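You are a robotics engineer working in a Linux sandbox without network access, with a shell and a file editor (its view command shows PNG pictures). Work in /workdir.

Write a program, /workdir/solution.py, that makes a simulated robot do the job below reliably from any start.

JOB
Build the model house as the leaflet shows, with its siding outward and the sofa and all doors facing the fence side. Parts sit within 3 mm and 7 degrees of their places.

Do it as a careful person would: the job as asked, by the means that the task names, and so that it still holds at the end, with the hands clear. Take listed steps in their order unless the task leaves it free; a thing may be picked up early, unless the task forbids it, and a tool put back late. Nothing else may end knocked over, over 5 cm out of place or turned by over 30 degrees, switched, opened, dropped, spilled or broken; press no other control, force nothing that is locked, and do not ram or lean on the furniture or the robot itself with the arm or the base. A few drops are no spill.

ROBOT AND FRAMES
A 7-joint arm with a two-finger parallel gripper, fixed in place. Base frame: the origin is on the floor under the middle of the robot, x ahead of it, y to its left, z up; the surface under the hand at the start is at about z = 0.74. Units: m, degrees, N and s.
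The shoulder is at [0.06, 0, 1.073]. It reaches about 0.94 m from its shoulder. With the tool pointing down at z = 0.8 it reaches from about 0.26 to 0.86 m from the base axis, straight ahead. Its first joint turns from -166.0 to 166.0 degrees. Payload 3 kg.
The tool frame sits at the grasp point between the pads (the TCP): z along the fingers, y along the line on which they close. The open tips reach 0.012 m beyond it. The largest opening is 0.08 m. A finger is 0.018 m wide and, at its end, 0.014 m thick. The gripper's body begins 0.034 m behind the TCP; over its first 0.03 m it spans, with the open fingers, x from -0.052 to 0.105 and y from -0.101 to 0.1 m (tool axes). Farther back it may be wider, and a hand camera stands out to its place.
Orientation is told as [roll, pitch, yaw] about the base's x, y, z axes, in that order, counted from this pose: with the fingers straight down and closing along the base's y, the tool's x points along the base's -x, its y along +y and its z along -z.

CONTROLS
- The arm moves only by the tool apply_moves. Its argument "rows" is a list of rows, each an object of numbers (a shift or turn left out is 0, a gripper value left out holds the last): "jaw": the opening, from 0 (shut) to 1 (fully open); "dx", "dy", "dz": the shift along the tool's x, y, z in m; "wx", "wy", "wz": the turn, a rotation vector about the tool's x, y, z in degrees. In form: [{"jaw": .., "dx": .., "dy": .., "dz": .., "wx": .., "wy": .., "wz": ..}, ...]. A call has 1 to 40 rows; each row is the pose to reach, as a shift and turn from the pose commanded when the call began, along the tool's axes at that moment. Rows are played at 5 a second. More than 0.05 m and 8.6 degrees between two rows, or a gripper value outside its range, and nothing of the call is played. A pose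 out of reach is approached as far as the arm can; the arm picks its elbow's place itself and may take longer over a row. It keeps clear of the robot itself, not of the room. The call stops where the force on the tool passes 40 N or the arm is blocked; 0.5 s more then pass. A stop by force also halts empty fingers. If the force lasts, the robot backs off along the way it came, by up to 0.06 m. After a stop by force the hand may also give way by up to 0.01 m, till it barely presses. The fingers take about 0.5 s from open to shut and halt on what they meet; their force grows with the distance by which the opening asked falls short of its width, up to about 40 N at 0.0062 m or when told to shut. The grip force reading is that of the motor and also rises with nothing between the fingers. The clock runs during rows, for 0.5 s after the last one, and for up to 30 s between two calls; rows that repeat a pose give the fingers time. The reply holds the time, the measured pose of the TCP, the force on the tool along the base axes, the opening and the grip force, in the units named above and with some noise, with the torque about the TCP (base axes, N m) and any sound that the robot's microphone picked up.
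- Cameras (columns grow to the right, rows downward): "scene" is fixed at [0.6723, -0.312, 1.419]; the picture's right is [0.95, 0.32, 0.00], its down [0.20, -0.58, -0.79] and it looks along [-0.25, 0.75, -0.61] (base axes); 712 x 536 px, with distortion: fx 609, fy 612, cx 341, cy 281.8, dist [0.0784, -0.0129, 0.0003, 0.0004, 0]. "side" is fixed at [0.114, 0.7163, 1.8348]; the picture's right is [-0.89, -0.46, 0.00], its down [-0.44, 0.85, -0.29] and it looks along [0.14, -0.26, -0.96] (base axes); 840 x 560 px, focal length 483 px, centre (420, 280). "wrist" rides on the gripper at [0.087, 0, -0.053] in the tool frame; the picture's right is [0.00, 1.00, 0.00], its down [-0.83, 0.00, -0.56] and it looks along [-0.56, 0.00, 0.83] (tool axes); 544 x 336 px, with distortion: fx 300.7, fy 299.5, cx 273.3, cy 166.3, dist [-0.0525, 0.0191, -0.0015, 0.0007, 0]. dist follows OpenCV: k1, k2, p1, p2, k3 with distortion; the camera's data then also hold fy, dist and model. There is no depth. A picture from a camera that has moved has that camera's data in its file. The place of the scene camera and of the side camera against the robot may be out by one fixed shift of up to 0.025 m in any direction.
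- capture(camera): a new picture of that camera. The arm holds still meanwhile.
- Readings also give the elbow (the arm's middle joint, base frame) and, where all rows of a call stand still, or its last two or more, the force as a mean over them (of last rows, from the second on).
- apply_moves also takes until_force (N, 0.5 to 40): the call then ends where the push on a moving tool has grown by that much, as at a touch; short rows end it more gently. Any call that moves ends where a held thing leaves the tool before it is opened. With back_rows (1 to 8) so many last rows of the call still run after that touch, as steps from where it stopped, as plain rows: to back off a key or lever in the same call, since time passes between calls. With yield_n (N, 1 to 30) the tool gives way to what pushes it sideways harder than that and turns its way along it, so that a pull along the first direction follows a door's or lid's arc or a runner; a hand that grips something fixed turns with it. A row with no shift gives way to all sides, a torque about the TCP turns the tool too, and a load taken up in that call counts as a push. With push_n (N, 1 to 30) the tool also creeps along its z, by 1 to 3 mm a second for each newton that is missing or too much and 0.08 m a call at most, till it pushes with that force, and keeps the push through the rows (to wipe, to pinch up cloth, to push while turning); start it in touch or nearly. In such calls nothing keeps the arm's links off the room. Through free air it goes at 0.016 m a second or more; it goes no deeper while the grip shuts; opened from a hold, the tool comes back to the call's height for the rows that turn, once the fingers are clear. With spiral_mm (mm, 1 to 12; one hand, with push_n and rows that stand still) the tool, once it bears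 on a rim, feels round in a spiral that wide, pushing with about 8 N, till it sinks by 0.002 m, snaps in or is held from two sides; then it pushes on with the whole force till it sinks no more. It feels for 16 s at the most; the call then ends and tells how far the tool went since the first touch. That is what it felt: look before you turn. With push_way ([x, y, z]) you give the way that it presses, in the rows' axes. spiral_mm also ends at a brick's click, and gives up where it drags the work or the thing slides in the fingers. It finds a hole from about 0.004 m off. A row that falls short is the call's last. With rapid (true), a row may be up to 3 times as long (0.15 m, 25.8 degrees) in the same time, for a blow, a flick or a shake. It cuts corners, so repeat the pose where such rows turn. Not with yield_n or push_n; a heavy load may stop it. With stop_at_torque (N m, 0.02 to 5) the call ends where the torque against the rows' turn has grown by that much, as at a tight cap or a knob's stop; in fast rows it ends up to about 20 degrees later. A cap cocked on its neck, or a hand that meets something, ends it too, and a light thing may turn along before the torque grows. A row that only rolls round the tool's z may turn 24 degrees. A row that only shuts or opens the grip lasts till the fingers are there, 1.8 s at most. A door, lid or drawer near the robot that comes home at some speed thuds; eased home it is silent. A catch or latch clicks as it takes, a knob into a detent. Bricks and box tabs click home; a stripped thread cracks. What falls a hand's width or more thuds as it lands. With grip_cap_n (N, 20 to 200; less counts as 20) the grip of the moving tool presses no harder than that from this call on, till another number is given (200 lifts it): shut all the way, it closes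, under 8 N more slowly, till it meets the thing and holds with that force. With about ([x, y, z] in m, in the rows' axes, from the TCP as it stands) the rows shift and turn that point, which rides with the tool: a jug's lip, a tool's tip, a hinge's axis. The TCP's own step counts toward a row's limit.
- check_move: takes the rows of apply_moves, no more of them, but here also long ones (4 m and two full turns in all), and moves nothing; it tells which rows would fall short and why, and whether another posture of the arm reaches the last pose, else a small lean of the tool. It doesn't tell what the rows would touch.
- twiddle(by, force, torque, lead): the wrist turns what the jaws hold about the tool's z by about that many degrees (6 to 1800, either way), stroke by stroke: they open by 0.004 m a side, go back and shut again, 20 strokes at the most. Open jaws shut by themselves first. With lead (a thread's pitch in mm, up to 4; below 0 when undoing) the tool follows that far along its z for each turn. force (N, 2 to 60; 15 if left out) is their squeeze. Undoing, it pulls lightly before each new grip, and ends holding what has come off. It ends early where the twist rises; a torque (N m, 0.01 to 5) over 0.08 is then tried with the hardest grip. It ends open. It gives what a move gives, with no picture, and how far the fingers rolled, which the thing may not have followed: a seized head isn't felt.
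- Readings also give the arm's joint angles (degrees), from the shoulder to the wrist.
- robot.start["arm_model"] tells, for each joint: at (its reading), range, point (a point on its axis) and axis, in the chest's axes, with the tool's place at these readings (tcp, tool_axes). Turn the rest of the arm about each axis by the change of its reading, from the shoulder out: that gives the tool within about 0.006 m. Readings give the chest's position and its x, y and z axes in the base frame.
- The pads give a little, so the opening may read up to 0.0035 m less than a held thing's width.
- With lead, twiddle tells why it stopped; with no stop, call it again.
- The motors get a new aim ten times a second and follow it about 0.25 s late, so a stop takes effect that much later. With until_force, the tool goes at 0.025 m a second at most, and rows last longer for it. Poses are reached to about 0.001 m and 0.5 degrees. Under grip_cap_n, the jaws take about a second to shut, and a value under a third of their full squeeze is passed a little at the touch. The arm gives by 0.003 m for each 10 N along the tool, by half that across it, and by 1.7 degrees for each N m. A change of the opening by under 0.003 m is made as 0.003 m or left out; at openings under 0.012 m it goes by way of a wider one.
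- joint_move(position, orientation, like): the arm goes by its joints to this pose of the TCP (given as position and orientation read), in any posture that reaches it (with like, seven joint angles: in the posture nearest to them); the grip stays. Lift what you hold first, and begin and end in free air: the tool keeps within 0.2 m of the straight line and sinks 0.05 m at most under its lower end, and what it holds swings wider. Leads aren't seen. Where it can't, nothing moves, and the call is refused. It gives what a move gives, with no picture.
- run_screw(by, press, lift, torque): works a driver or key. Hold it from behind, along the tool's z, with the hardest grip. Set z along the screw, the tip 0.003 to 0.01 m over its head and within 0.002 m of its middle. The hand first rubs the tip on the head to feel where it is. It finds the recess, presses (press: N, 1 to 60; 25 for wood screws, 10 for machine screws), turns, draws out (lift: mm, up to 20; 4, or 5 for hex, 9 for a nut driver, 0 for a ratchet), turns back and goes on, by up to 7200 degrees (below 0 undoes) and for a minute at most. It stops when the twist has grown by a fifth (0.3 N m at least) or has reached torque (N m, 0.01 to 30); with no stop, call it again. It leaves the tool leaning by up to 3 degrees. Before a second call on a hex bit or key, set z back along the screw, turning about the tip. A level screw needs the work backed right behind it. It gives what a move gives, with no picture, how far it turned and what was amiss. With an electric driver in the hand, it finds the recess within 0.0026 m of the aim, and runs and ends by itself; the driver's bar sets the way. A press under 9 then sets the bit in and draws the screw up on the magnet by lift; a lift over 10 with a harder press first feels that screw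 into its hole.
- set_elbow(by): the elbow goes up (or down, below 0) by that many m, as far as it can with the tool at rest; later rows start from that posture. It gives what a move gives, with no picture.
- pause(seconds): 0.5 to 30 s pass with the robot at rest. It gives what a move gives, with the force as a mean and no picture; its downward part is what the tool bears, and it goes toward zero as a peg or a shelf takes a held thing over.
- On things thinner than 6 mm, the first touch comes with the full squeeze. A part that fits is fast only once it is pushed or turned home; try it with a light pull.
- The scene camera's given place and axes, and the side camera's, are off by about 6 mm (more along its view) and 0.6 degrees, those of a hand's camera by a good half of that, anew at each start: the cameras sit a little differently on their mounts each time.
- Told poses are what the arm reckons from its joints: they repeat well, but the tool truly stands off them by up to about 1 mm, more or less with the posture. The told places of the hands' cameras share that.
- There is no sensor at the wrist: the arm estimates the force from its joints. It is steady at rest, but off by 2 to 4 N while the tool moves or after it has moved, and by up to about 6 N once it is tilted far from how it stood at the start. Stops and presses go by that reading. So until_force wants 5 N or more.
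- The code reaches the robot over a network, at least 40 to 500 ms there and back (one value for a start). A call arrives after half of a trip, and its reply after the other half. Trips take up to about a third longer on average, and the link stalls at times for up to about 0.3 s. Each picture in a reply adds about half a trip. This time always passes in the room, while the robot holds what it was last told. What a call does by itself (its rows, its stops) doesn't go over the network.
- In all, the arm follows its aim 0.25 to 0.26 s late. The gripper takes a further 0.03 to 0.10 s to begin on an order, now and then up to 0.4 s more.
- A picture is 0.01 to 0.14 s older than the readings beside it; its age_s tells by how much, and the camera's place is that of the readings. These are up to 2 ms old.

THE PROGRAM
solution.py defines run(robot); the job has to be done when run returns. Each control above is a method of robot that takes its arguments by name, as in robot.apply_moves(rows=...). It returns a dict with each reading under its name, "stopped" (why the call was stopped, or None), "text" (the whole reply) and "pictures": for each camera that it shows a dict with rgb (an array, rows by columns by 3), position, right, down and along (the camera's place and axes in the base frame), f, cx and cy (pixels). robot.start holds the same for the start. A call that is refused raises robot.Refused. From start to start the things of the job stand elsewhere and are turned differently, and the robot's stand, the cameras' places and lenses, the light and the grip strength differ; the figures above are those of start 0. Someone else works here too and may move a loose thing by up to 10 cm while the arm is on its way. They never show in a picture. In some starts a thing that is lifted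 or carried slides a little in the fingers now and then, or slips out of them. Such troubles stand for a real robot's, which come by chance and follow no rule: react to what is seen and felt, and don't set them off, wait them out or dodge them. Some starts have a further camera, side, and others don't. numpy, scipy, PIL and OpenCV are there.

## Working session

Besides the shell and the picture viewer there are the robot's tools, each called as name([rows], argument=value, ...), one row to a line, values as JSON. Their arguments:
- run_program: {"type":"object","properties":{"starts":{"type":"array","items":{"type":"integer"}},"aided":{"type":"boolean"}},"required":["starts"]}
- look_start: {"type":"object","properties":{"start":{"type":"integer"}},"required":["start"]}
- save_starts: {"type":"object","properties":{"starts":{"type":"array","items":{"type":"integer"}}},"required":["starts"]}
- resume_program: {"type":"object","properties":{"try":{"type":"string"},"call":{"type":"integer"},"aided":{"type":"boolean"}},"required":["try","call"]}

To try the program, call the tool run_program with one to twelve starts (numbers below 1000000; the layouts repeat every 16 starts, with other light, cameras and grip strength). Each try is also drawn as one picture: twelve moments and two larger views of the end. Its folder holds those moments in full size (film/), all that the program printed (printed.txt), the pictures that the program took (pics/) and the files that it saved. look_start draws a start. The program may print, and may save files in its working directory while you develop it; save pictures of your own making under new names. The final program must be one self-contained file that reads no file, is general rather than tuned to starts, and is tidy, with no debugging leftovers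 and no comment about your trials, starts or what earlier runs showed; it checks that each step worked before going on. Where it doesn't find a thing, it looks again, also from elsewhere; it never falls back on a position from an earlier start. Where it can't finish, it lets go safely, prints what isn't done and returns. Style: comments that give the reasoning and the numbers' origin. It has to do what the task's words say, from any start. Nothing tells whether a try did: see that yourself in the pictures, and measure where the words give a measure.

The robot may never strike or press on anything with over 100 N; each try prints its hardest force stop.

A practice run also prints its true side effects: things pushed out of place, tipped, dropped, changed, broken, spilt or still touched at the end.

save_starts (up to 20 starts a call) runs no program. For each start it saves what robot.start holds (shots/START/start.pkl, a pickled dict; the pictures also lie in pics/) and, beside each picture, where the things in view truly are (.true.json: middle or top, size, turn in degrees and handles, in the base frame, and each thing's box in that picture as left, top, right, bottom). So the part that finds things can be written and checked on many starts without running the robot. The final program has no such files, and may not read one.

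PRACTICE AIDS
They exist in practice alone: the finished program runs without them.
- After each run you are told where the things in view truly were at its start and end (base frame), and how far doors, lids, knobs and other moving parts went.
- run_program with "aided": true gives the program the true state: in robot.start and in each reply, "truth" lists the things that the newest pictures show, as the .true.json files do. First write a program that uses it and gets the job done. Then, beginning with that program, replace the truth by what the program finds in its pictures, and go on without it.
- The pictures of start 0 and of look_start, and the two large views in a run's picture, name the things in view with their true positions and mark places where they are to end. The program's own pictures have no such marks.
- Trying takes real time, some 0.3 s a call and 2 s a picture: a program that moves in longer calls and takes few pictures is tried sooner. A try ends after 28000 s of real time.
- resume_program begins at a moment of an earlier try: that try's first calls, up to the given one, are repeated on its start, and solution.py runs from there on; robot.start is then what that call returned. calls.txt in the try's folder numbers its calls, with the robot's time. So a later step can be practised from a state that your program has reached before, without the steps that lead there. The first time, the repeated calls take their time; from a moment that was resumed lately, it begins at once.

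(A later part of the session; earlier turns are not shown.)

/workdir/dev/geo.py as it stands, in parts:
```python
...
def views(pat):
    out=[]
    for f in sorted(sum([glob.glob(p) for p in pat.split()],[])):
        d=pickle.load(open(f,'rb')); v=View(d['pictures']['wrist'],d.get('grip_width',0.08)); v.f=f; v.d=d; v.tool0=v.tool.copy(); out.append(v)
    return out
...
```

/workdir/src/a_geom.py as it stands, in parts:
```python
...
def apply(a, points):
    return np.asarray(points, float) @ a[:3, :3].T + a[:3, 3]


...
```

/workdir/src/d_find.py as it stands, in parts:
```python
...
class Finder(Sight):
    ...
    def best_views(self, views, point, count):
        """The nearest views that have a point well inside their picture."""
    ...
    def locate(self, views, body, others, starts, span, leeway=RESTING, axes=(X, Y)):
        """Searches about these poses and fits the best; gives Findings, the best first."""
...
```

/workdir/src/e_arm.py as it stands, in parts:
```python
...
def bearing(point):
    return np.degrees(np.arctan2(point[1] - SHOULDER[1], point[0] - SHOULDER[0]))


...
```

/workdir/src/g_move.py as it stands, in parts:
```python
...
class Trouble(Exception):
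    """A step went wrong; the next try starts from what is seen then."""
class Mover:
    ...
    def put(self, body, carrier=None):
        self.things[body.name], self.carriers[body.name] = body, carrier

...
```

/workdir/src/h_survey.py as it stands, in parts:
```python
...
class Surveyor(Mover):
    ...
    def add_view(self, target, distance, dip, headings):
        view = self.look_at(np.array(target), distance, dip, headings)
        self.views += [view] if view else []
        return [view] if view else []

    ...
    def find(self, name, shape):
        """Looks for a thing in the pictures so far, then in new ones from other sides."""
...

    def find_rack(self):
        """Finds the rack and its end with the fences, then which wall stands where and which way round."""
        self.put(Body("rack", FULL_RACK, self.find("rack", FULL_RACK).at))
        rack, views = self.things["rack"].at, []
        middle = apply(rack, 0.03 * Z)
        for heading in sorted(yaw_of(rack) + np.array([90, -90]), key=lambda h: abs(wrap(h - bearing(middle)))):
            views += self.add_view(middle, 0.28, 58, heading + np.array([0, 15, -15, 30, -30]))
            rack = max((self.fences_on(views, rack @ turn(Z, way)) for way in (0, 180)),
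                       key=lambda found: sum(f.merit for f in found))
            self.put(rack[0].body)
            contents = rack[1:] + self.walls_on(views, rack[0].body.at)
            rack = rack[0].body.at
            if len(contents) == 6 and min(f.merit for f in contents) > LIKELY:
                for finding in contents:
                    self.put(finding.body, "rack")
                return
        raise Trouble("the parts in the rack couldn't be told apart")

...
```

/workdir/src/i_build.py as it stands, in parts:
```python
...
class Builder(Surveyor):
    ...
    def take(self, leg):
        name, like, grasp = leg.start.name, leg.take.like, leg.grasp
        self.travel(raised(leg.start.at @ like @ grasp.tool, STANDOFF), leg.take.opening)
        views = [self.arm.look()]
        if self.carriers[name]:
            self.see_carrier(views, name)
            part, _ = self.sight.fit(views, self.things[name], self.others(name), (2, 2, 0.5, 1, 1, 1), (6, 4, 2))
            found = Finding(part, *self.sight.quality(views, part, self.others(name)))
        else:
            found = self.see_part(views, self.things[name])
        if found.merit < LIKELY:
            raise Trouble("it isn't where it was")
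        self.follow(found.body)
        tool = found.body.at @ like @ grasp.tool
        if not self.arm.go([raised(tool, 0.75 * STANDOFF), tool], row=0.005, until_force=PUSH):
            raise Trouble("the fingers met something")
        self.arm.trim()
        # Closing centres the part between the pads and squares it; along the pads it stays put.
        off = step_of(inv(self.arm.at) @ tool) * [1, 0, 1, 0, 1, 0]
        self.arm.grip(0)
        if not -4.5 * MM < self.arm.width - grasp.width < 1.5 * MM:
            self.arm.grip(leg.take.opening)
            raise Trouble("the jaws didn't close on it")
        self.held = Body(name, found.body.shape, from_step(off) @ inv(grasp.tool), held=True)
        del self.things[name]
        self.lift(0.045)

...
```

```bash
cd /workdir; cat dev/build.py dev/x_log.py dev/hooks.py dev/st.py dev/geo.py dev/data.py dev/x_exp1.py dev/x_resume.py; ls runs
```

```text
"""build.py [final] [state=RUN:N] [extra dev modules]: concatenates src modules (+ logging unless final) into solution.py"""
import sys,os,glob,base64
parts=[open(f).read().strip('\n') for f in sorted(glob.glob('/workdir/src/*.py'))]
args=sys.argv[1:]
if 'final' not in args:
    parts.append(open('/workdir/dev/x_log.py').read().replace('#HOOKS',open('/workdir/dev/hooks.py').read()))
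    for m in args:
        if m.startswith('state='):
            r,n=m[6:].split(':'); f=sorted(glob.glob(f'/workdir/runs/{r}*/st/{int(n):03d}_*.pkl'))[0]; print(f)
            parts.append('import base64\n_STATE=pickle.loads(base64.b64decode(%r))\n'%base64.b64encode(open(f,'rb').read())+open('/workdir/dev/x_resume.py').read())
        else: parts.append(open(f'/workdir/dev/{m}.py').read())
open('/workdir/solution.py','w').write('\n\n\n'.join(parts)+'\n')
compile(open('/workdir/solution.py').read(),'solution.py','exec')
# ---- development logging
import pickle, time, traceback, os
_LOG = []
_S = {'n': 0, 't': 0, 'truth': None}
def L(*a):
    with open('log.txt', 'a') as f: print('[%d %.0fs cpu%.0f]' % (_S['n'], _S['t'], time.process_time()), *a, file=f)
def fmt(a):
    s = step_of(a); return ' '.join('%.1f' % v for v in np.r_[s[:3] * 1000, np.degrees(s[3:])])
class _R:
    def __init__(s, r): s.r = r; s.start = r.start; s.Refused = r.Refused
    def __getattr__(s, k):
        f = getattr(s.r, k)
        def g(**kw):
            _S['n'] += 1
            try: rep = f(**kw)
            except s.r.Refused as e: L('REFUSED', k, e); raise
            if rep.get('t'): _S['t'] = rep['t']
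            if k == 'capture':
                _S['truth'] = rep.get('truth'); _S['pic'] = _S['n']
            else:
                extra = {a: b for a, b in kw.items() if a != 'rows'}
                txt = rep['text']; snd = [l for l in txt.split('\n') if 'sound' in l.lower() or 'heard' in l.lower()]
                if k != 'apply_moves' or (rep['stopped'] and 'as much as was asked' not in rep['stopped']) or snd or 'short' in txt:
                    L('  call', k, extra if k != 'joint_move' else '', 'stopped:', rep['stopped'], snd, 'F', rep.get('ft_force'), 'w', rep.get('grip_width'), 'j', rep.get('joint angles'), txt[:200] if 'short' in txt else '')
                with open('calls.log', 'a') as fh: print(_S['n'], k, extra, len(kw.get('rows', [])), rep['position'], rep['orientation'], rep['ft_force'], rep['grip_width'], rep['joint angles'], rep['stopped'], file=fh)
            return rep
        return g
def _wrap(cls, name, before=None, after=None):
    f = getattr(cls, name)
    def g(self, *a, **k):
        c = before(self, *a, **k) if before else None
        r = f(self, *a, **k)
        if after: after(self, r, c, *a, **k)
        return r
    setattr(cls, name, g)
def _F(f): return 'e%.2f p%.2f' % (f.edges, f.paint)
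_SHAPES = {**KINDS, 'base': BASE, 'rack': RACK, 'full rack': FULL_RACK, 'leaflet': LEAFLET}
def _sn(sh): return [k for k, v in _SHAPES.items() if v is sh][0]
def _dump(b, tag):
    enc = lambda x: x and (x.name, _sn(x.shape), x.at, x.held)
    os.makedirs('st', exist_ok=True)
    pickle.dump(dict(things=[enc(x) for x in b.things.values()], carriers=dict(b.carriers), held=enc(b.held), mount=b.sight.mount, white=b.sight.table_tint,
        table=b.table, built=dict(getattr(b, 'built', {})), width=b.arm.width, skew=b.arm.skew, aim=b.arm.aim, at=b.arm.at, truth=_S['truth'], pic=_S.get('pic'),
        outline=b.outline.corners[0] if getattr(b, 'outline', None) else None), open('st/%03d_%s.pkl' % (_S['n'], tag), 'wb'))
def _vs_truth(body, b):
    body = body.moved(inv(b.arm.skew) @ body.at)
    best = None
    for t in _S['truth'] or []:
        if not isinstance(t, dict) or 'centre' not in t: continue
        c = apply(body.at, body.shape.hull); c = (c.min(0) + c.max(0)) / 2 if 0 else apply(body.at, body.shape.middle); d = c - t['centre']
        if abs(max(t['size']) - (body.shape.high - body.shape.low).max()) < 0.004 and (best is None or np.linalg.norm(d) < np.linalg.norm(best[0])): best = d, wrap(yaw_of(body.at) - t['yaw'], min(body.shape.period, 180) or 1e-9), t.get('tilt')
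    return 'vs truth %s yaw %.1f tilt %s' % (np.round(best[0] * 1000, 1), best[1], best[2]) if best else ''
#HOOKS
_run = run
def run(robot):
    try: _run(_R(robot))
    except Exception: L(traceback.format_exc()); print(traceback.format_exc()[-600:])
    L('END')
_wrap(Surveyor, 'candidates', after=lambda s, r, c, v, name, *a: L('cand', name, [_F(f) for f in r]))
_wrap(Surveyor, 'confirm', after=lambda s, r, c, v, f: L('  confirm', f.body.name, r is not None))
_wrap(Surveyor, 'calibrate', after=lambda s, r, c: L('calibrated', fmt(inv(TOLD_MOUNT) @ s.sight.mount), 'table %.4f' % s.table, _vs_truth(s.things['base'], s)))
_wrap(Surveyor, 'survey', after=lambda s, r, c: (L('surveyed', [(b.name, _sn(b.shape), round(wrap(yaw_of(b.at) - yaw_of(s.things['rack'].at)))) for b in s.things.values() if 'wall' in b.name]), _dump(s, 'survey')))
_wrap(Mover, 'go_round', before=lambda s, *a: L('GO ROUND'))
def _leg(s, leg):
    g = leg.grasp; T = [b.at @ h.like @ g.tool for b, h in ((leg.start, leg.take), (leg.end, leg.leave))]
    L('TAKE', leg.start.name, 'c%.1f w%.0f at %s lean %.0f/%.0f j7 %.0f/%.0f' % (leg.cost, g.width / MM, np.round(g.tool[:3, 3] / MM), *[np.degrees(np.arccos(-t[2, 2] * 0.99999)) for t in T], *[reach_for(t)[0][6] for t in T]))
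_wrap(Builder, 'take', before=_leg, after=lambda s, r, c, leg: L('  taken w %.1f off %s' % (s.arm.width / MM, fmt(s.held.at @ leg.grasp.tool))))
_wrap(Builder, 'do', before=lambda s, step: _dump(s, 'do_' + step.name.replace(' ', '_')))
_wrap(Builder, 'see_part', after=lambda s, r, c, v, p: (L('  see_part', _F(r), fmt(inv(p.at) @ r.body.at), _vs_truth(r.body, s)), _dump(s, 'part')))
_wrap(Builder, 'see_carrier', before=lambda s, v, n: dict(s.things), after=lambda s, r, c, v, n: L('  see_carrier', r.body.name, _F(r), fmt(inv(c[r.body.name].at) @ r.body.at)))
_wrap(Builder, 'check_placed', before=lambda s, n, p: None, after=lambda s, r, c, n, p: (L('  PLACED', n, _F(r), fmt(inv(s.things[n].at) @ r.body.at), _vs_truth(r.body, s)), _dump(s, 'placed')))
def _after_go(s, r, c, path, opening=None, row=0, **o):
    if o.get('until_force') == PUSH: L('  push end-aim %s F %s' % (np.round((s.at[:3, 3] - path[-1][:3, 3]) * 1000, 1), s.force))
_wrap(Arm, 'go', after=_after_go)

_wrap(Builder, 'see_held', before=lambda s, v: s.held, after=lambda s, r, c, v: (L('  see_held', _F(r[0]), fmt(r[0].body.at @ inv(c.at)), '| slid', _F(r[1]), fmt(r[1].body.at @ inv(c.at)), 'SLID' if s.held is not c else '', _vs_truth(s.held.moved(s.arm.at @ s.held.at), s)), _dump(s, 'held')))
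_wrap(Arm, 'feel_down', before=lambda s, *a: s.at, after=lambda s, r, c, *a: L('  SPIRAL', np.round((s.at - c)[:3, 3] * 1000, 1), fmt(inv(c) @ s.at)))
_wrap(Surveyor, 'fences_on', after=lambda s, r, c, *a: L('  fences_on', [_F(f) for f in r]))
_wrap(Surveyor, 'walls_on', after=lambda s, r, c, *a: L('  walls_on', [_F(f) for f in r]))"""dev: load a dumped state. st(run,n) -> (S, view, things, held, d)"""
exec(open('/workdir/dev/data.py').read())
import json
SHN={**KINDS,'base':BASE,'rack':RACK,'full rack':FULL_RACK,'leaflet':LEAFLET}
def pic(run,n,width=0.08):
    r=glob.glob(f'/workdir/runs/{run}*')[0]; caps=[int(l.split()[0]) for l in open(r+'/calls.txt') if 'capture' in l]
    F=sorted(glob.glob(r+'/pics/*_wrist.json'),key=lambda f:int(os.path.basename(f).split('_')[0])); f=F[caps.index(n)-len(caps)]; p=json.load(open(f)); p['rgb']=cv2.imread(f[:-4]+'png')[:,:,::-1].copy()
    v=View(p,width); v.tool0=v.tool.copy(); return v
def st(run,n,tag=''):
    f=sorted(glob.glob(f'/workdir/runs/{run}*/st/{n:03d}_*{tag}*.pkl'))[-1]; d=pickle.load(open(f,'rb')); S=Finder(); S.mount=d['mount']; S.table_tint=d['white']
    dec=lambda x: x and Body(x[0],SHN[x[1]],x[2],x[3])
    return S,pic(run,d['pic'],d['width']),{x[0]:dec(x) for x in d['things']},dec(d['held']),d
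"""dev: bundle fit with per-edge offset report"""
import sys,pickle,glob,os
def load(*mods):
    g={}
    for m in mods: exec(compile(open(f'/workdir/src/{m}.py').read(),m,'exec'),g)
    return g
globals().update(load('a_geom','b_kit','c_view'))
def views(pat):
    out=[]
    for f in sorted(sum([glob.glob(p) for p in pat.split()],[])):
        d=pickle.load(open(f,'rb')); v=View(d['pictures']['wrist'],d.get('grip_width',0.08)); v.f=f; v.d=d; v.tool0=v.tool.copy(); out.append(v)
    return out
def bundle(S,V,bodies,sig,reaches=(8,6,4,3,2,2,2,2),mount=True,vs=(0.2,0.02),fix=(),use=None,cut=1.0):
    nb=len(bodies); N=6*(nb+1+len(V)); at0=[b.at.copy() for b in bodies]
    def six(t,r): return np.r_[np.ones(3)*t*MM,np.ones(3)*np.radians(r)]
    for reach in reaches:
        H=np.zeros((N,N)); g=np.zeros(N); rec=[]
        for j,v in enumerate(V):
            for i,b in enumerate(bodies):
                if use and not use(v,b): continue
                idx,off,w,J=S.measure(v,b,list(bodies)+list(fix),reach)
                w=w/(1+(off/(0.25*reach*cut))**2)**2
                Jb=J@carry_over(S.in_camera(v,b))
                cols=np.r_[6*i:6*i+6,6*nb:6*nb+6,6*(nb+1+j):6*(nb+2+j)]
                A=np.c_[Jb,-J,(0 if b.held else -1)*J@carry_over(inv(S.mount))]
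                H[np.ix_(cols,cols)]+=A.T@(A*w[:,None]); g[cols]+=A.T@(w*off); rec.append((i,j,idx,off,w,Jb))
        pri=[(step_of(inv(at0[i])@b.at),np.r_[np.array(sig[i][:3])*MM,np.radians(sig[i][3:])]) for i,b in enumerate(bodies)]
        pri.append((step_of(inv(TOLD_MOUNT)@S.mount),six(3,0.4)) if mount else (np.zeros(6),six(1e-3,1e-4)))
        pri+=[(step_of(inv(v.tool0)@v.tool),six(*vs)) for v in V]
        for k,(e,s) in enumerate(pri):
            H[6*k:6*k+6,6*k:6*k+6]+=np.diag(1/s**2); g[6*k:6*k+6]-=e/s**2
        d=np.linalg.solve(H,g).reshape(-1,6)
        for i,b in enumerate(bodies): b.at=b.at@from_step(d[i])
        S.mount=S.mount@from_step(d[nb])
        for j,v in enumerate(V): v.tool=v.tool@from_step(d[nb+1+j])
    o=np.concatenate([r[3] for r in rec]); w=np.concatenate([r[4] for r in rec])
    print('n',len(o),'wmean %.2f rms %.3f'%(w.mean(),np.sqrt((w*o*o).sum()/w.sum())),'mount',fmt(inv(TOLD_MOUNT)@S.mount))
    return rec
def fmt(a):
    s=step_of(a); return np.round(np.r_[s[:3]*1000,np.degrees(s[3:])],2).tolist()
def report(rec,bodies,i,minw=4):
    sh=bodies[i].shape
    R=[r for r in rec if r[0]==i]; idx=np.concatenate([r[2] for r in R]); off=np.concatenate([r[3] for r in R]); w=np.concatenate([r[4] for r in R]); J=np.concatenate([r[5] for r in R])[:,:3]*MM
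    line=sh.line_of[idx]
    for l,(a,b,n1,n2,bv,ro) in enumerate(sh._lines):
        m=line==l
        if w[m].sum()<minw or np.linalg.norm(a-b)<5.5: continue
        H=J[m].T@(J[m]*w[m,None]); d=np.linalg.solve(H+np.eye(3)*np.trace(H)*0.01,J[m].T@(w[m]*off[m]))
        print(' ',np.round(a,1).tolist(),np.round(b,1).tolist(),'w%d/%d'%(w[m].sum(),m.sum()),np.round(d,2).tolist())
def draw(S,v,bodies,sc=2,fix=(),crop=None):
    im=cv2.resize((255*(v.rgb[:,:,::-1]/255)**0.75).astype(np.uint8),None,fx=sc,fy=sc,interpolation=cv2.INTER_CUBIC); U=[]
    for b in bodies:
        idx,pts,uv,n=S.outline(v,b,list(bodies)+list(fix)); U.append(uv)
        for u in uv: cv2.circle(im,tuple(np.round(((u+0.5)*sc-0.5)*8).astype(int)),6,(255,0,255),-1,cv2.LINE_AA,3)
    if crop:
        U=np.concatenate(U); c=((U.min(0)+U.max(0))/2*sc).astype(int) if len(U) else (0,0); im=cv2.getRectSubPix(im,(crop,crop),(float(c[0]),float(c[1])))
    return np.ascontiguousarray(im[::-1,::-1])
def tile(ims,cols,out='/tmp/a.png'):
    h=max(i.shape[0] for i in ims);w=max(i.shape[1] for i in ims); M=np.zeros((-(-len(ims)//cols)*h,cols*w,3),np.uint8)
    for k,i in enumerate(ims): M[k//cols*h:k//cols*h+i.shape[0],k%cols*w:k%cols*w+i.shape[1]]=i
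    cv2.imwrite(out,M)
def rectify(S,v,at,xr,yr,res=0.2,plane='xy',c=0):
    xs,ys=np.meshgrid(np.arange(xr[0],xr[1],res),np.arange(yr[1],yr[0],-res)); o=np.full(xs.size,float(c))
    P={'xy':np.c_[xs.ravel(),ys.ravel(),o],'xz':np.c_[xs.ravel(),o,ys.ravel()],'yz':np.c_[o,xs.ravel(),ys.ravel()]}[plane]*MM
    uv,_=v.pixels(apply(inv(S.mount)@inv(v.tool)@at,P))
    return cv2.remap(v.rgb,uv.reshape(xs.shape+(2,)).astype(np.float32),None,cv2.INTER_CUBIC)
def steps(S,v,at,a,b,thr=3):
    """colour steps on the segment a-b (mm, body frame), averaged over given parallel offsets"""
    a=np.array(a,float);b=np.array(b,float); L=np.linalg.norm(b-a); t=np.arange(0,L,0.05); P=a+t[:,None]*(b-a)/L
    uv,_=v.pixels(apply(inv(S.mount)@inv(v.tool)@at,P*MM)); f=sample(cv2.GaussianBlur(v.rgb,(0,0),0.7),uv)
    g=np.linalg.norm(ndimage.gaussian_filter1d(f,5,axis=0,order=1),axis=1)*20
    k=np.argmax(np.abs(b-a)); return [(round(float(P[i,k]),2),int(g[i])) for i in range(1,len(t)-1) if g[i]>g[i-1] and g[i]>=g[i+1] and g[i]>thr]
"""dev: survey data with true poses"""
exec(open('/workdir/dev/geo.py').read())
for _m in ('d_find','e_arm','f_plan'): exec(compile(open(f'/workdir/src/{_m}.py').read(),_m,'exec'),globals())
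sys.path.insert(0,'/workdir'); import lay,time
np.set_printoptions(suppress=True,linewidth=170,precision=3)
TK={'garden base':'base','fence panel':'fence','model sofa':'sofa','model water heater':'heater','model garage':'garage','model pool':'pool','model doghouse':'doghouse'}
SH={**KINDS,'base':BASE,'rack':RACK}
def true_bodies(s):
    cwd=os.getcwd(); os.chdir('/workdir'); T=lay.truth(s%16); os.chdir(cwd); out=[]
    for k,t in enumerate(T):
        n=TK.get(t['name'],t['name']); sh=SH[n]; z=t['foot_top_z'][0]-sh.low[2]
        out.append(Body(n+str(k),sh,flat(*t['centre'][:2],z,t['yaw']))); out[-1].kind=n
    e=[b for b in out if b.kind=='end wall']; r=Body('rack',SH['rack'],flat(*(e[0].at[:3,3]+e[1].at[:3,3])/2,yaw_of(e[0].at))); r.kind='rack'
    return out+[r]
def survey(s,run='008'):
    V=[]
    for p,w,at,j in pickle.load(open(f'/workdir/runs/{run}_start{s}/views.pkl','rb')):
        v=View(p,w); v.tool0=v.tool.copy(); V.append(v)
    return V
def calibrated(s):
    m,white,L=pickle.load(open('/workdir/dev/cal008.pkl','rb'))[s]; S=Finder(); S.mount=m; B=[]
    for n,k,at in L: k=TK.get(k,k); B.append(Body(n,SH[k],at)); B[-1].kind=k
    return survey(s),S,B,white
LEAF={0:(-52,161,5),1:(2,169,2),2:(-7,207,6),3:(58,206,-2),4:(34,161,1),5:(22,167,1),6:(-38,148,2),7:(48,186,7),8:(39,147,1),9:(45,151,-3),10:(-42,212,-12),11:(33,168,-10)}
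def _run(robot):
    b = _restore(Builder(robot)); A = b.arm; T = raised(A.aim, 0.003)
    def rep(tag, t=T): L(tag, 'aim', fmt(inv(t) @ A.aim), '| at', fmt(inv(t) @ A.at), '| j', A.joints)
    def updown(aim): A.go([raised(aim, 0.012)]); A.go([aim], row=0.004)
    for k in range(4): updown(T); rep('A')
    aim = T
    for k in range(6): aim = pose(T[:3, 3] - A.at[:3, 3]) @ aim; updown(aim); rep('B')
    aim = T; W = shift(0.004, 0.004, -0.008) @ turn((1, 1, 1), 3)
    def wig(aim): A.play([aim @ W, aim @ W, between(aim @ W, aim, 0.5), between(aim @ W, aim, 0.8), aim])
    for k in range(3): wig(T); rep('C')
    for k in range(4): aim = T @ inv(A.at) @ aim; wig(aim); rep('C2')
    aim = T; updown(T); rep('D0')
    for k in range(7): aim = pose(0.7 * (T[:3, 3] - A.at[:3, 3])) @ aim; A.play([aim]); rep('D')
    updown(T); rep('E0')
    for k in (1, 2, 3, 4, 5, 6, 5, 4, 3, 2, 1, 0): A.play([T @ shift(y=0.0003 * k)]); rep('E')
    def dither(aim, r, w):
        A.play([aim @ from_step(np.r_[np.array([np.cos(a), np.sin(a), 0]) * r * s, np.radians(w) * s * np.array([np.sin(a), np.cos(a), np.cos(a + 1)])]) for a, s in zip(np.arange(12) * 2 * np.pi / 4, np.linspace(1, 0.1, 12))] + [aim])
    for k in range(3): dither(T @ shift(0.0005 * k, 0, 0), 0.0015, 1); rep('F')
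    A.go([raised(T, -0.007)], row=0.004); rep('pre')
    r = robot.apply_moves(rows=[{}] * 3, push_n=10, spiral_mm=4); A.note(r); rep('spiral'); L(r['text'])
    A.look()
    r = robot.set_elbow(by=0.2); L(r['text'])
def _restore(b):
    d = _STATE; dec = lambda x: x and Body(x[0], _SHAPES[x[1]], x[2], x[3])
    b.things = {x[0]: dec(x) for x in d['things']}; b.carriers = d['carriers']; b.held = dec(d['held']); b.sight.mount = d['mount']; b.sight.table_tint = d['white']
    b.table = d['table']; b.built = d['built'] or {'base': 'base'}; b.arm.aim = d['aim']; b.arm.skew = d['skew']; b.arm.at = d['skew'] @ b.arm.at; b.unknown = TALLEST['loose part']; b.views = []
    b.outline = Shape().solid(d['outline'] / MM, edges=False).finish()
    return b
Surveyor.survey = _restore
002_start3
003_start3
004_start3
005_start10
006_start10
007_start10
008_start0
008_start1
008_start10
008_start11
008_start2
008_start3
008_start4
008_start5
008_start6
008_start7
008_start8
008_start9
009_start4
010_start4
011_start10
011_start4
```

View /workdir/start0/pics/000_scene.png

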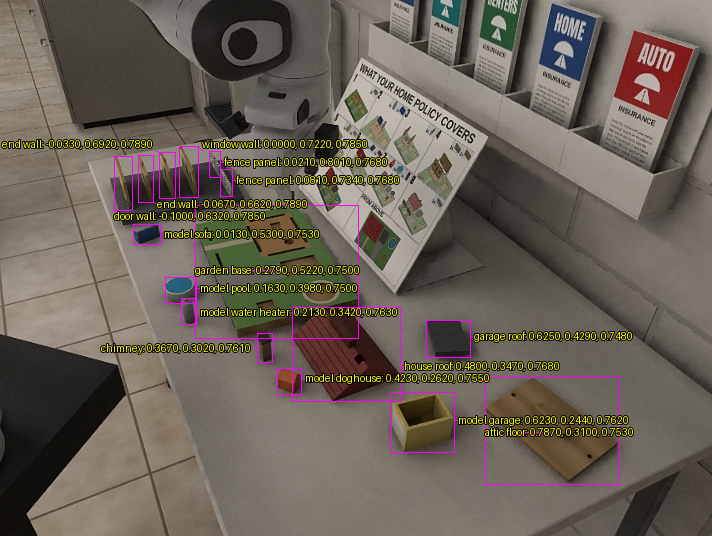

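```bash
cd /workdir; ls runs/011_start4 runs/011_start4/st runs/011_start10 runs/011_start10/pics; sed 's/^\[\([0-9]*\) [0-9]*s cpu[0-9]*\]/\1/' runs/011_start10/log.txt | tail -20; cat runs/011_start4/log.txt | cut -c1-200 | tail -40
```

```text
runs/011_start10:
calls.log
calls.txt
film
film.png
log.txt
pics
printed.txt
solution.py

runs/011_start10/pics:
000_scene.json
000_scene.png
000_side.json
000_side.png
000_wrist.json
000_wrist.png
002_wrist.json
002_wrist.png
004_wrist.json
004_wrist.png

runs/011_start4:
calls.log
calls.txt
film
film.png
log.txt
pics
printed.txt
solution.py
st

runs/011_start4/st:
032_do_sofa.pkl
032_survey.pkl
034_part.pkl
035_do_sofa.pkl
037_part.pkl
038_do_sofa.pkl
040_part.pkl
041_do_sofa.pkl
043_part.pkl
044_do_sofa.pkl
046_part.pkl
047_do_sofa.pkl
049_part.pkl
    builder.survey()
    ~~~~~~~~~~~~~~^^
  File "solution.py", line 1738, in g
    r = f(self, *a, **k)
  File "solution.py", line 1344, in survey
    self.find_leaflet()
    ~~~~~~~~~~~~~~~~~^^
  File "solution.py", line 1379, in find_leaflet
    found = self.sight.locate(self.sight.best_views(self.views, behind, 4), body, [base], starts, 0.15,
            ~~~~~~~~~~~~~~~~~^^^^^^^^^^^^^^^^^^^^^^^^^^^^^^^^^^^^^^^^^^^^^^^^^^^^^^^^^^^^^^^^^^^^^^^^^^
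                              (5, 5, 5, 1, 1, 3))[0]
                              ^^^^^^^^^^^^^^^^^^^
  File "solution.py", line 848, in locate
    out.append(Finding(fitted, *self.quality(views, fitted, others)))
                                ~~~~~~~~~~~~^^^^^^^^^^^^^^^^^^^^^^^
  File "solution.py", line 708, in quality
    edges = np.concatenate([weight * np.exp(-offset ** 2 / 2) for _, offset, weight, _ in found])
ValueError: need at least one array to concatenate

4 END
[4 6s cpu6] cand base ['e0.84 p0.93']
[26 44s cpu9] calibrated 1.8 -2.5 -1.7 -0.2 0.0 0.0 table 0.7393 vs truth [ 0.   0.3 -0.5] yaw -0.2 tilt 0
[26 44s cpu14] cand rack ['e0.74 p0.76', 'e0.35 p0.11']
[26 44s cpu14]   confirm rack True
[28 54s cpu15]   fences_on ['e0.64 p0.81', 'e0.70 p0.81', 'e0.66 p0.86']
[28 54s cpu16]   fences_on ['e0.63 p0.81', 'e0.01 p0.85', 'e0.00 p0.83']
[28 54s cpu18]   walls_on ['e0.89 p0.82', 'e0.78 p0.79', 'e0.87 p0.83', 'e0.89 p0.80']
[28 54s cpu20] cand house roof ['e0.77 p0.82']
[28 54s cpu21]   confirm house roof True
[28 54s cpu23] cand attic floor ['e0.70 p0.86']
[28 54s cpu23]   confirm attic floor True
[28 54s cpu24] cand garage ['e0.78 p0.77']
[30 69s cpu27]   confirm garage True
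[30 69s cpu28] cand garage roof ['e0.67 p0.81']
[30 69s cpu28]   confirm garage roof True
[30 69s cpu29] cand pool ['e0.75 p0.82']
[30 69s cpu29]   confirm pool True
[30 69s cpu31] cand sofa ['e0.68 p0.71']
[30 69s cpu31]   confirm sofa True
[30 69s cpu33] cand doghouse ['e0.79 p0.63']
[30 69s cpu33]   confirm doghouse True
[30 69s cpu34] cand chimney ['e0.74 p0.76']
[30 69s cpu34]   confirm chimney True
[30 69s cpu36] cand heater ['e0.49 p0.75', 'e0.12 p0.50', 'e0.12 p0.49', 'e0.37 p0.24', 'e0.19 p0.33', 'e0.05 p0.30']
[32 83s cpu36]   confirm heater True
[32 83s cpu36] surveyed [('wall 1', 'door wall', -1), ('wall 2', 'end wall', -1), ('wall 3', 'end wall', -1), ('wall 4', 'window wall', 0)]
[32 83s cpu37] TAKE sofa c1.4 w44 at [ 0.  0. 19.] lean 0/0 j7 44/19
[34 88s cpu37]   see_part e0.05 p0.02 -12.9 0.3 0.0 -0.0 -0.0 -1.1 vs truth [ 53.4 -20.5  -0.6] yaw 0.2 tilt 1
[35 90s cpu38] TAKE sofa c1.4 w44 at [ 0.  0. 19.] lean 0/0 j7 44/19
[37 91s cpu38]   see_part e0.00 p0.02 -0.6 -9.8 0.0 -0.0 0.0 4.0 vs truth [ 55.7 -37.5  -0.6] yaw 5.2 tilt 0
[38 93s cpu38] TAKE sofa c1.4 w44 at [ 0.  0. 19.] lean 0/0 j7 44/19
[40 94s cpu38]   see_part e0.00 p0.02 0.6 9.8 -0.0 -0.0 0.0 4.0 vs truth [ 71.4 -25.8  -0.6] yaw 5.2 tilt 0
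[41 96s cpu38] TAKE sofa c1.4 w44 at [ 0.  0. 19.] lean 0/0 j7 44/19
[43 98s cpu38]   see_part e0.00 p0.02 -10.9 -0.9 -0.0 0.0 -0.0 -4.0 vs truth [ 55.8 -23.9  -0.7] yaw -2.8 tilt 0
[44 99s cpu39] TAKE sofa c1.4 w44 at [ 0.  0. 19.] lean 0/0 j7 44/19
[46 101s cpu39]   see_part e0.00 p0.02 -12.5 0.4 0.0 0.0 -0.0 -4.9 vs truth [ 55.7 -21.8  -0.6] yaw -3.7 tilt 0
[47 102s cpu39] TAKE sofa c1.4 w44 at [ 0.  0. 19.] lean 0/0 j7 44/19
[49 104s cpu39]   see_part e0.00 p0.02 -9.8 0.6 -0.0 0.0 0.0 0.0 vs truth [ 57.5 -23.8  -0.6] yaw 1.2 tilt 0
[50 106s cpu39] END
```

```bash
cd /workdir; cat dev/mont.py | head -20; python dev/mont.py /tmp/a.png 0.7 3 0 runs/011_start10/pics/000_scene.png runs/011_start10/pics/002_wrist.png runs/011_start10/pics/004_wrist.png; cat runs/011_start10/calls.log
```

```text
import cv2,glob,sys,pickle,numpy as np
# mont.py out scale cols rot files...
out,sc,cols,rot=sys.argv[1],float(sys.argv[2]),int(sys.argv[3]),int(sys.argv[4])
ims=[]
for f in sys.argv[5:]:
    if f.endswith('.pkl'):
        d=pickle.load(open(f,'rb')); p=list(d['pictures'].values())[0] if 'pictures' in d else d; im=np.ascontiguousarray(p['rgb'][:,:,::-1])
    else: im=cv2.imread(f)
    if rot: im=cv2.rotate(im,cv2.ROTATE_180)
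    im=cv2.resize(im,None,fx=sc,fy=sc,interpolation=cv2.INTER_CUBIC if sc>=1 else cv2.INTER_AREA)
    cv2.putText(im,f.split('/')[-1],(5,15),0,0.5,(0,255,255),1)
    ims.append(im)
h=max(i.shape[0] for i in ims);w=max(i.shape[1] for i in ims)
rows=-(-len(ims)//cols)
M=np.zeros((rows*h,cols*w,3),np.uint8)
for k,i in enumerate(ims): M[k//cols*h:k//cols*h+i.shape[0],k%cols*w:k%cols*w+i.shape[1]]=i
cv2.imwrite(out,M)
1 apply_moves {} 7 [0.3714, 0.0005, 1.098] [-0.1, 8.1, 34.8] [0.9, -1.2, -0.9] 0.08 [8.3, -40.3, -4.8, 150.2, -7.4, 77.1, -27.9] None
3 apply_moves {} 9 [0.353, 0.1074, 1.0979] [-0.1, 8.0, -15.0] [0.3, -0.9, 0.5] 0.08 [4.1, -40.9, 11.4, 150.0, 11.3, 77.8, 24.3] None
```

View /tmp/a.png

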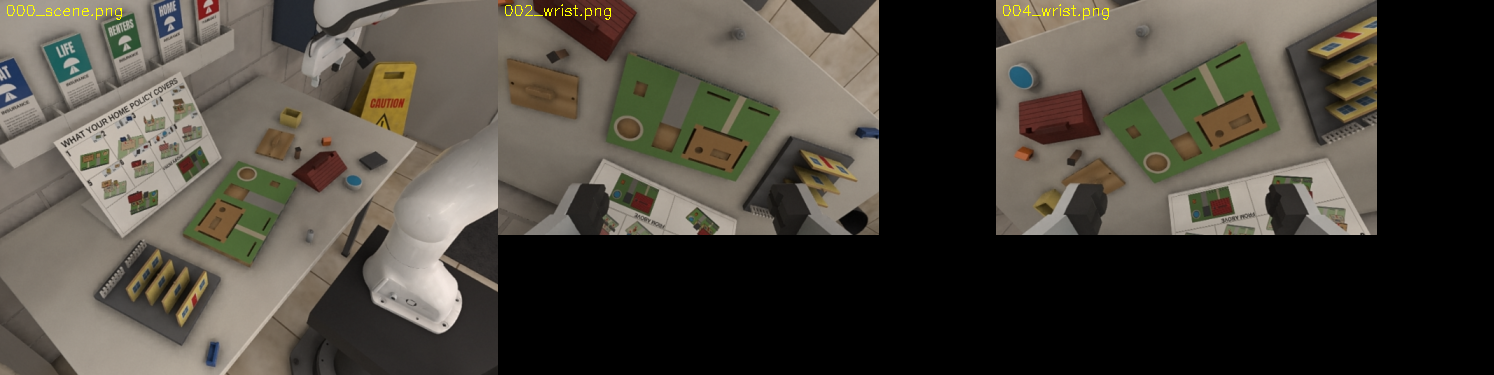

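```bash
cd /workdir; python - <<'E'
import re
def sub(f,a,b):
    s=open(f).read(); assert s.count(a)==1,(f,a,s.count(a)); open(f,'w').write(s.replace(a,b))
sub('src/h_survey.py',"""            found = self.sight.locate(self.sight.best_views(self.views, behind, 4), body, [base], starts, 0.15,
                                      (5, 5, 5, 1, 1, 3))[0]""","""            found = self.sight.locate(self.views[-4:], body, [base], starts, 0.15, (5, 5, 5, 1, 1, 3))[0]""")
sub('src/h_survey.py',"""    def find_rack(self):""","""    def find_again(self, name):
        \"\"\"Looks for a thing that has gone from its place: round that place first, then everywhere.\"\"\"
        old = self.things.pop(name)
        point, self.views = apply(old.at, old.shape.middle), []
        self.add_view(point, 0.3, 70, bearing(point) + np.array([0, 40, -40]))
        self.put(self.find(name, old.shape))

    def find_rack(self):""")
sub('src/i_build.py',"""            raise Trouble("it isn't where it was")""","""            self.find_again(name)
            raise Trouble("it isn't where it was")""")
E
python dev/build.py
```

```text
(no output)
```

run_program(starts=[4,10], aided=true)

```text
start 4: the program ran to its end; ended at 257 s after 104 calls; force stops 0; side effects: house front is still touched; picture: runs/012_start4/film.png
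truly, at the start (base frame, m): garden base middle [0.369, 0.486, 0.75], turned -44.0 degrees; end wall middle [0.055, 0.634, 0.789], turned -27.0 degrees; end wall middle [0.075, 0.674, 0.789], turned -27.0 degrees; window wall middle [0.096, 0.714, 0.785], turned -27.0 degrees; door wall middle [0.034, 0.594, 0.785], turned -27.0 degrees; fence panel middle [0.087, 0.795, 0.768], turned -27.0 degrees; fence panel middle [0.167, 0.754, 0.768], turned -27.0 degrees; model sofa middle [0.112, 0.46, 0.753], turned -50.0 degrees; model water heater middle [0.422, 0.088, 0.763], turned -48.0 degrees; attic floor middle [0.608, 0.306, 0.753], turned -34.0 degrees; house roof middle [0.496, 0.221, 0.768], turned -46.0 degrees; chimney middle [0.384, 0.273, 0.761], turned 85.0 degrees; model garage middle [0.612, 0.035, 0.762], turned -11.0 degrees; garage roof middle [0.386, 0.188, 0.748], turned 47.0 degrees; model pool middle [0.276, 0.328, 0.75], turned -35.0 degrees; model doghouse middle [0.591, 0.14, 0.755], turned -119.0 degrees
truly, at the end (base frame, m): garden base middle [0.349, 0.494, 0.75], turned -43.0 degrees; end wall middle [0.272, 0.614, 0.791], turned -134.0 degrees; end wall middle [0.388, 0.502, 0.763], turned 46.0 degrees; window wall middle [0.096, 0.714, 0.785], turned -27.0 degrees; door wall middle [0.294, 0.533, 0.791], turned -43.0 degrees; fence panel middle [0.087, 0.795, 0.768], turned -27.0 degrees; fence panel middle [0.167, 0.754, 0.768], turned -27.0 degrees; model sofa middle [0.311, 0.589, 0.768], turned -43.0 degrees; model water heater middle [0.353, 0.557, 0.776], turned 32.0 degrees; attic floor middle [0.608, 0.306, 0.753], turned -34.0 degrees; house roof middle [0.496, 0.221, 0.768], turned -46.0 degrees; chimney middle [0.384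, 0.273, 0.761], turned 85.0 degrees; model garage middle [0.612, 0.035, 0.762], turned -11.0 degrees; garage roof middle [0.386, 0.188, 0.748], turned 47.0 degrees; model pool middle [0.276, 0.328, 0.75], turned -35.0 degrees; model doghouse middle [0.591, 0.14, 0.755], turned -119.0 degrees
door wall: it doesn't go in
Not finished: still holding.

start 10: the program ran to its end; ended at 412 s after 149 calls; force stops 1, the hardest at 40 N; side effects: house ceiling is still touched; picture: runs/012_start10/film.png
truly, at the start (base frame, m): garden base middle [0.487, 0.083, 0.75], turned -77.0 degrees; end wall middle [0.422, 0.399, 0.789], turned -76.0 degrees; end wall middle [0.466, 0.41, 0.789], turned -76.0 degrees; window wall middle [0.51, 0.422, 0.785], turned -76.0 degrees; door wall middle [0.379, 0.388, 0.785], turned -76.0 degrees; fence panel middle [0.564, 0.482, 0.768], turned -76.0 degrees; fence panel middle [0.587, 0.395, 0.768], turned -76.0 degrees; model sofa middle [0.269, 0.438, 0.753], turned 121.0 degrees; model water heater middle [0.28, 0.045, 0.763], turned 54.0 degrees; attic floor middle [0.597, -0.217, 0.753], turned -71.0 degrees; house roof middle [0.405, -0.204, 0.768], turned -94.0 degrees; chimney middle [0.499, -0.209, 0.761], turned -120.0 degrees; model garage middle [0.631, -0.353, 0.762], turned 102.0 degrees; garage roof middle [0.296, -0.351, 0.748], turned 163.0 degrees; model pool middle [0.295, -0.221, 0.75], turned 105.0 degrees; model doghouse middle [0.465, -0.335, 0.755], turned 141.0 degrees
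truly, at the end (base frame, m): garden base middle [0.488, 0.078, 0.75], turned -78.0 degrees; end wall middle [0.48, 0.265, 0.756], turned -164.0 degrees; end wall middle [0.534, 0.095, 0.795], turned 11.0 degrees; window wall middle [0.557, 0.176, 0.792], turned 102.0 degrees; door wall middle [0.462, 0.149, 0.787], turned -77.0 degrees; fence panel middle [0.564, 0.482, 0.768], turned -76.0 degrees; fence panel middle [0.587, 0.395, 0.768], turned -76.0 degrees; model sofa middle [0.51, 0.178, 0.768], turned -77.0 degrees; model water heater middle [0.527, 0.129, 0.776], turned 83.0 degrees; attic floor middle [0.51, 0.155, 0.84], turned -81.0 degrees; house roof middle [0.405, -0.204, 0.768], turned -94.0 degrees; chimney middle [0.499, -0.209, 0.761], turned -120.0 degrees; model garage middle [0.541, 0.049, 0.777], turned -77.0 degrees; garage roof middle [0.296, -0.351, 0.748], turned 163.0 degrees; model pool middle [0.295, -0.221, 0.75], turned 105.0 degrees; model doghouse middle [0.465, -0.335, 0.755], turned 141.0 degrees
attic floor: it doesn't go in
Not finished: still holding.
```

```bash
cd /workdir; cat > dev/lg.sh <<'E'
#!/bin/bash
# lg.sh run [from-line-pattern]
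sed 's/^\[\([0-9]*\) [0-9]*s cpu[0-9]*\]/\1/' /workdir/runs/$1/log.txt | grep -v "cand \|confirm\|_on \[" | sed 's/-0\.0\b/0/g; s/ 0\.0\b/ 0/g; s/  */ /g' | cut -c1-${2:-170}
E
chmod +x dev/lg.sh; dev/lg.sh 012_start4 | head -90
```

```text
26 calibrated 1.8 -2.5 -1.6 -0.3 0 0 table 0.7391 vs truth [ 0. 0.4 -0.6] yaw -0.2 tilt 0
34 surveyed [('wall 1', 'door wall', 0), ('wall 2', 'end wall', 0), ('wall 3', 'end wall', 0), ('wall 4', 'window wall', 0)]
34 TAKE sofa c1.4 w44 at [ 0. 0. 19.] lean 0/0 j7 43/19
36 see_part e0.80 p0.62 0.1 0.9 -0.5 0 0 -1.4 vs truth [ 1.4 1.4 -0.8] yaw -0.4 tilt 0
37 push end-aim [ 0.1 -0.1 0.5] F [-1. 0.1 1.2]
39 taken w 44.0 off 0.1 0 0.5 0 0.2 0
41 see_carrier base e0.94 p0.86 0.6 0.5 0.4 0 0 0
41 see_held e0.70 p0.49 -0.2 0 -0.4 0 0 0 | slid e0.74 p0.53 -3.7 0 2.0 0 8.5 0 vs truth [ 0.7 0.9 -0.8] yaw -0.2 tilt 0
43 push end-aim [-0.1 0.1 7.1] F [-2.7 1.6 1.7]
44 see_carrier base e0.92 p0.87 -0.3 -0.2 -0.1 0 0 0
44 see_held e0.68 p0.60 -0.1 0 -0.5 0 0.1 0 | slid e0.73 p0.55 -4.8 0 2.7 0 -5.9 0 vs truth [ 0.9 1. -1.2] yaw -0.2 tilt 1
45 call apply_moves {'push_n': 10, 'spiral_mm': 4.0, 'push_way': [0.002673373653188569, -0.0001732889166422536, 0.9999964115156922]} stopped: stopped in row 3: it sank an
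45 SPIRAL [ 0.9 0.7 -5. ] -1.1 -0.2 5.0 0 -0.6 0
48 see_carrier base e0.94 p0.85 0 0.2 -0.2 0 0 0
48 PLACED sofa e0.78 p0.54 0.2 0.6 -0.3 0 -0.1 -0.1 vs truth [ 0.4 0.3 -0.8] yaw -0.3 tilt 0
48 TAKE heater c0.4 w18 at [ 0. 0. 20.] lean 0/0 j7 -1/-30
50 see_part e0.47 p0.66 1.1 0.1 -0.3 -0.1 -0.2 -1.1 vs truth [ 0.7 0.3 -0.4] yaw 0 tilt 0
51 push end-aim [-0.3 -0.6 -0.3] F [-1.1 -0.4 1.1]
53 taken w 17.6 off -0.4 0 -0.3 0 -0.3 0
55 see_carrier base e0.94 p0.88 0.3 -0.4 0.4 0 0 0
55 see_held e0.52 p0.60 -0.2 0 -0.4 0.1 -0.1 0 | slid e0.56 p0.58 -0.3 0 2.0 0.1 -11.4 0 vs truth [ 1.2 0.6 -0.1] yaw 0 tilt 0
57 push end-aim [0.3 0.3 1.5] F [-2.2 -1.8 5.1]
60 see_carrier base e0.94 p0.89 -0.4 0.3 0.2 0.1 0 0
60 PLACED heater e0.64 p0.51 0.3 -0.3 -1.3 0.7 0.7 0.1 vs truth [0.3 0.2 1.2] yaw 0 tilt 0
60 TAKE wall 2 c0.2 w6 at [ 0. 0. 57.] lean 1/0 j7 -63/23
62 see_carrier rack e0.79 p0.83 -2.9 0.8 -1.8 0.2 -0.7 -0.6
63 push end-aim [ 0.6 0.1 -0.4] F [-2.3 1.3 3. ]
65 taken w 5.9 off -0.5 0 -0.4 0 -0.2 0
67 see_carrier base e0.90 p0.88 0.3 -0.2 -0.9 0 0 0
67 see_held e0.84 p0.67 0 0 -0.2 0 0.9 0 | slid e0.83 p0.67 -0.2 0 0.3 0 1.2 0 vs truth [ 1.2 0.7 -1.5] yaw -0.2 tilt 1
69 push end-aim [0.4 0.6 2.7] F [-3. 0.3 6.1]
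72 see_carrier base e0.92 p0.83 -0.2 0.4 0.2 0 0 0
72 PLACED wall 2 e0.83 p0.70 0.2 0.1 -0.2 0.1 -0.3 0.1 vs truth [ 1.2 0.6 -0.9] yaw -0.1 tilt 0
72 TAKE wall 3 c0.5 w6 at [ 0. 0. 53.] lean 0/0 j7 -63/-168
74 see_carrier rack e0.81 p0.83 0.2 0.1 -0.1 0 0 0
75 push end-aim [-0.2 -0.2 0.1] F [-2.4 0. -1.1]
77 taken w 5.9 off 0.1 0 0.1 0 -0.1 0
79 see_carrier base e0.88 p0.89 0.3 -0.5 0.5 0 0 0
79 see_held e0.68 p0.71 0.1 0 0 0 0.6 0 | slid e0.67 p0.71 -0.2 0 0.6 0 0.9 0 vs truth [ 0.6 0.2 -1. ] yaw -0.4 tilt 0
81 push end-aim [-0.3 0.3 8.6] F [-0.8 1.1 0.3]
82 see_carrier base e0.86 p0.84 -0.2 0.1 0.2 0 0 0
82 see_held e0.64 p0.65 0.2 0 -0.2 0.1 0.4 0 | slid e0.66 p0.63 0.4 0 -2.0 0.1 -0.9 0 vs truth [ 0. -0.1 -0.8] yaw -0.2 tilt 0
83 call apply_moves {'push_n': 10, 'spiral_mm': 4.0, 'push_way': [-0.0008207886138524089, 0.0011139888271358496, 0.9999990426670141]} stopped: stopped in row 3: it sank a
83 SPIRAL [ 0. -0.9 -6.6] -0.6 0.7 6.6 -0.2 0 -0.1
86 see_carrier base e0.89 p0.90 -0.3 -0.2 -0.1 0 0 0
86 PLACED wall 3 e0.85 p0.50 0 -0.2 0 0.1 -0.4 0.1 vs truth [ 0.1 0.6 -0.5] yaw -0.1 tilt 0
86 TAKE wall 1 c0.3 w6 at [ 0. 0. 53.] lean 0/0 j7 -59/-71
88 see_carrier rack e0.93 p0.87 -0.6 -0.1 0.1 0 0 0
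89 push end-aim [ 0.2 0.2 -0.4] F [-1.5 1.4 1. ]
91 taken w 5.9 off -0.1 0 -0.4 0 0.1 0
93 see_carrier base e0.89 p0.84 0 0.1 -0.3 0 -0.1 -0.1
93 see_held e0.77 p0.69 0.5 0 0 0 1.0 -0.1 | slid e0.79 p0.68 0.1 0.1 -2.7 0.1 -1.7 -0.2 vs truth [-0.7 2. -1. ] yaw 0 tilt 1
95 push end-aim [-1. 1.8 24.4] F [-2.3 0.3 2.9]
96 see_carrier base e0.89 p0.74 0.5 -0.1 0.3 0 0.1 0.1
96 see_held e0.26 p0.83 0.1 0 0 0 -0.1 0 | slid e0.46 p0.84 6.5 0.1 -3.4 0.1 7.4 0 SLID vs truth [-2.2 3.6 -3.4] yaw -0.1 tilt 32
97 push end-aim [ 0.3 1. 15.4] F [-2.4 -0.2 3.2]
98 see_carrier base e0.89 p0.70 -0.1 0.2 0 0 -0.1 0
98 see_held e0.41 p0.77 -0.1 0 -0.1 0 0.1 0 | slid e0.65 p0.71 -6.1 0 -6.0 0 9.7 -0.1 SLID vs truth [-3. 4.4 4.5] yaw 0.1 tilt 24
99 SPIRAL [-5.1 -5.9 -5.6] 1.2 7.8 5.5 1.3 0.2 -0.2
100 see_carrier base e0.50 p0.74 -8.1 0.7 -3.0 -0.1 0.2 0.6
100 see_held e0.31 p0.73 0 0 0 0.1 0 0.1 | slid e0.31 p0.77 1.6 0.1 10.4 0.2 -6.2 0 vs truth [-0.9 0.7 4.9] yaw 0.9 tilt 14
101 push end-aim [-2.1 -4.3 18.5] F [-1.6 0.8 0.8]
102 see_carrier base e0.50 p0.86 -4.6 -2.2 0.8 -0.1 -0.1 0.5
102 see_held e0.67 p0.62 0 0 0 0 0 0 | slid e0.73 p0.65 2.1 0 3.8 -0.1 5.5 0 vs truth [-0.9 2.4 5.4] yaw -0.4 tilt 11
103 SPIRAL [-7.1 1.7 -4. ] -4.9 3.5 5.8 0.1 -0.3 -0.6
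104 see_carrier base e0.56 p0.84 -7.2 -1.2 2.2 0.2 0 -0.2
104 see_held e0.68 p0.74 0 0 0 0 0 0.1 | slid e0.71 p0.75 -1.5 0 -0.5 0 -1.7 0.1 vs truth [-0. 1.2 4.4] yaw 0.1 tilt 6
104 END
```

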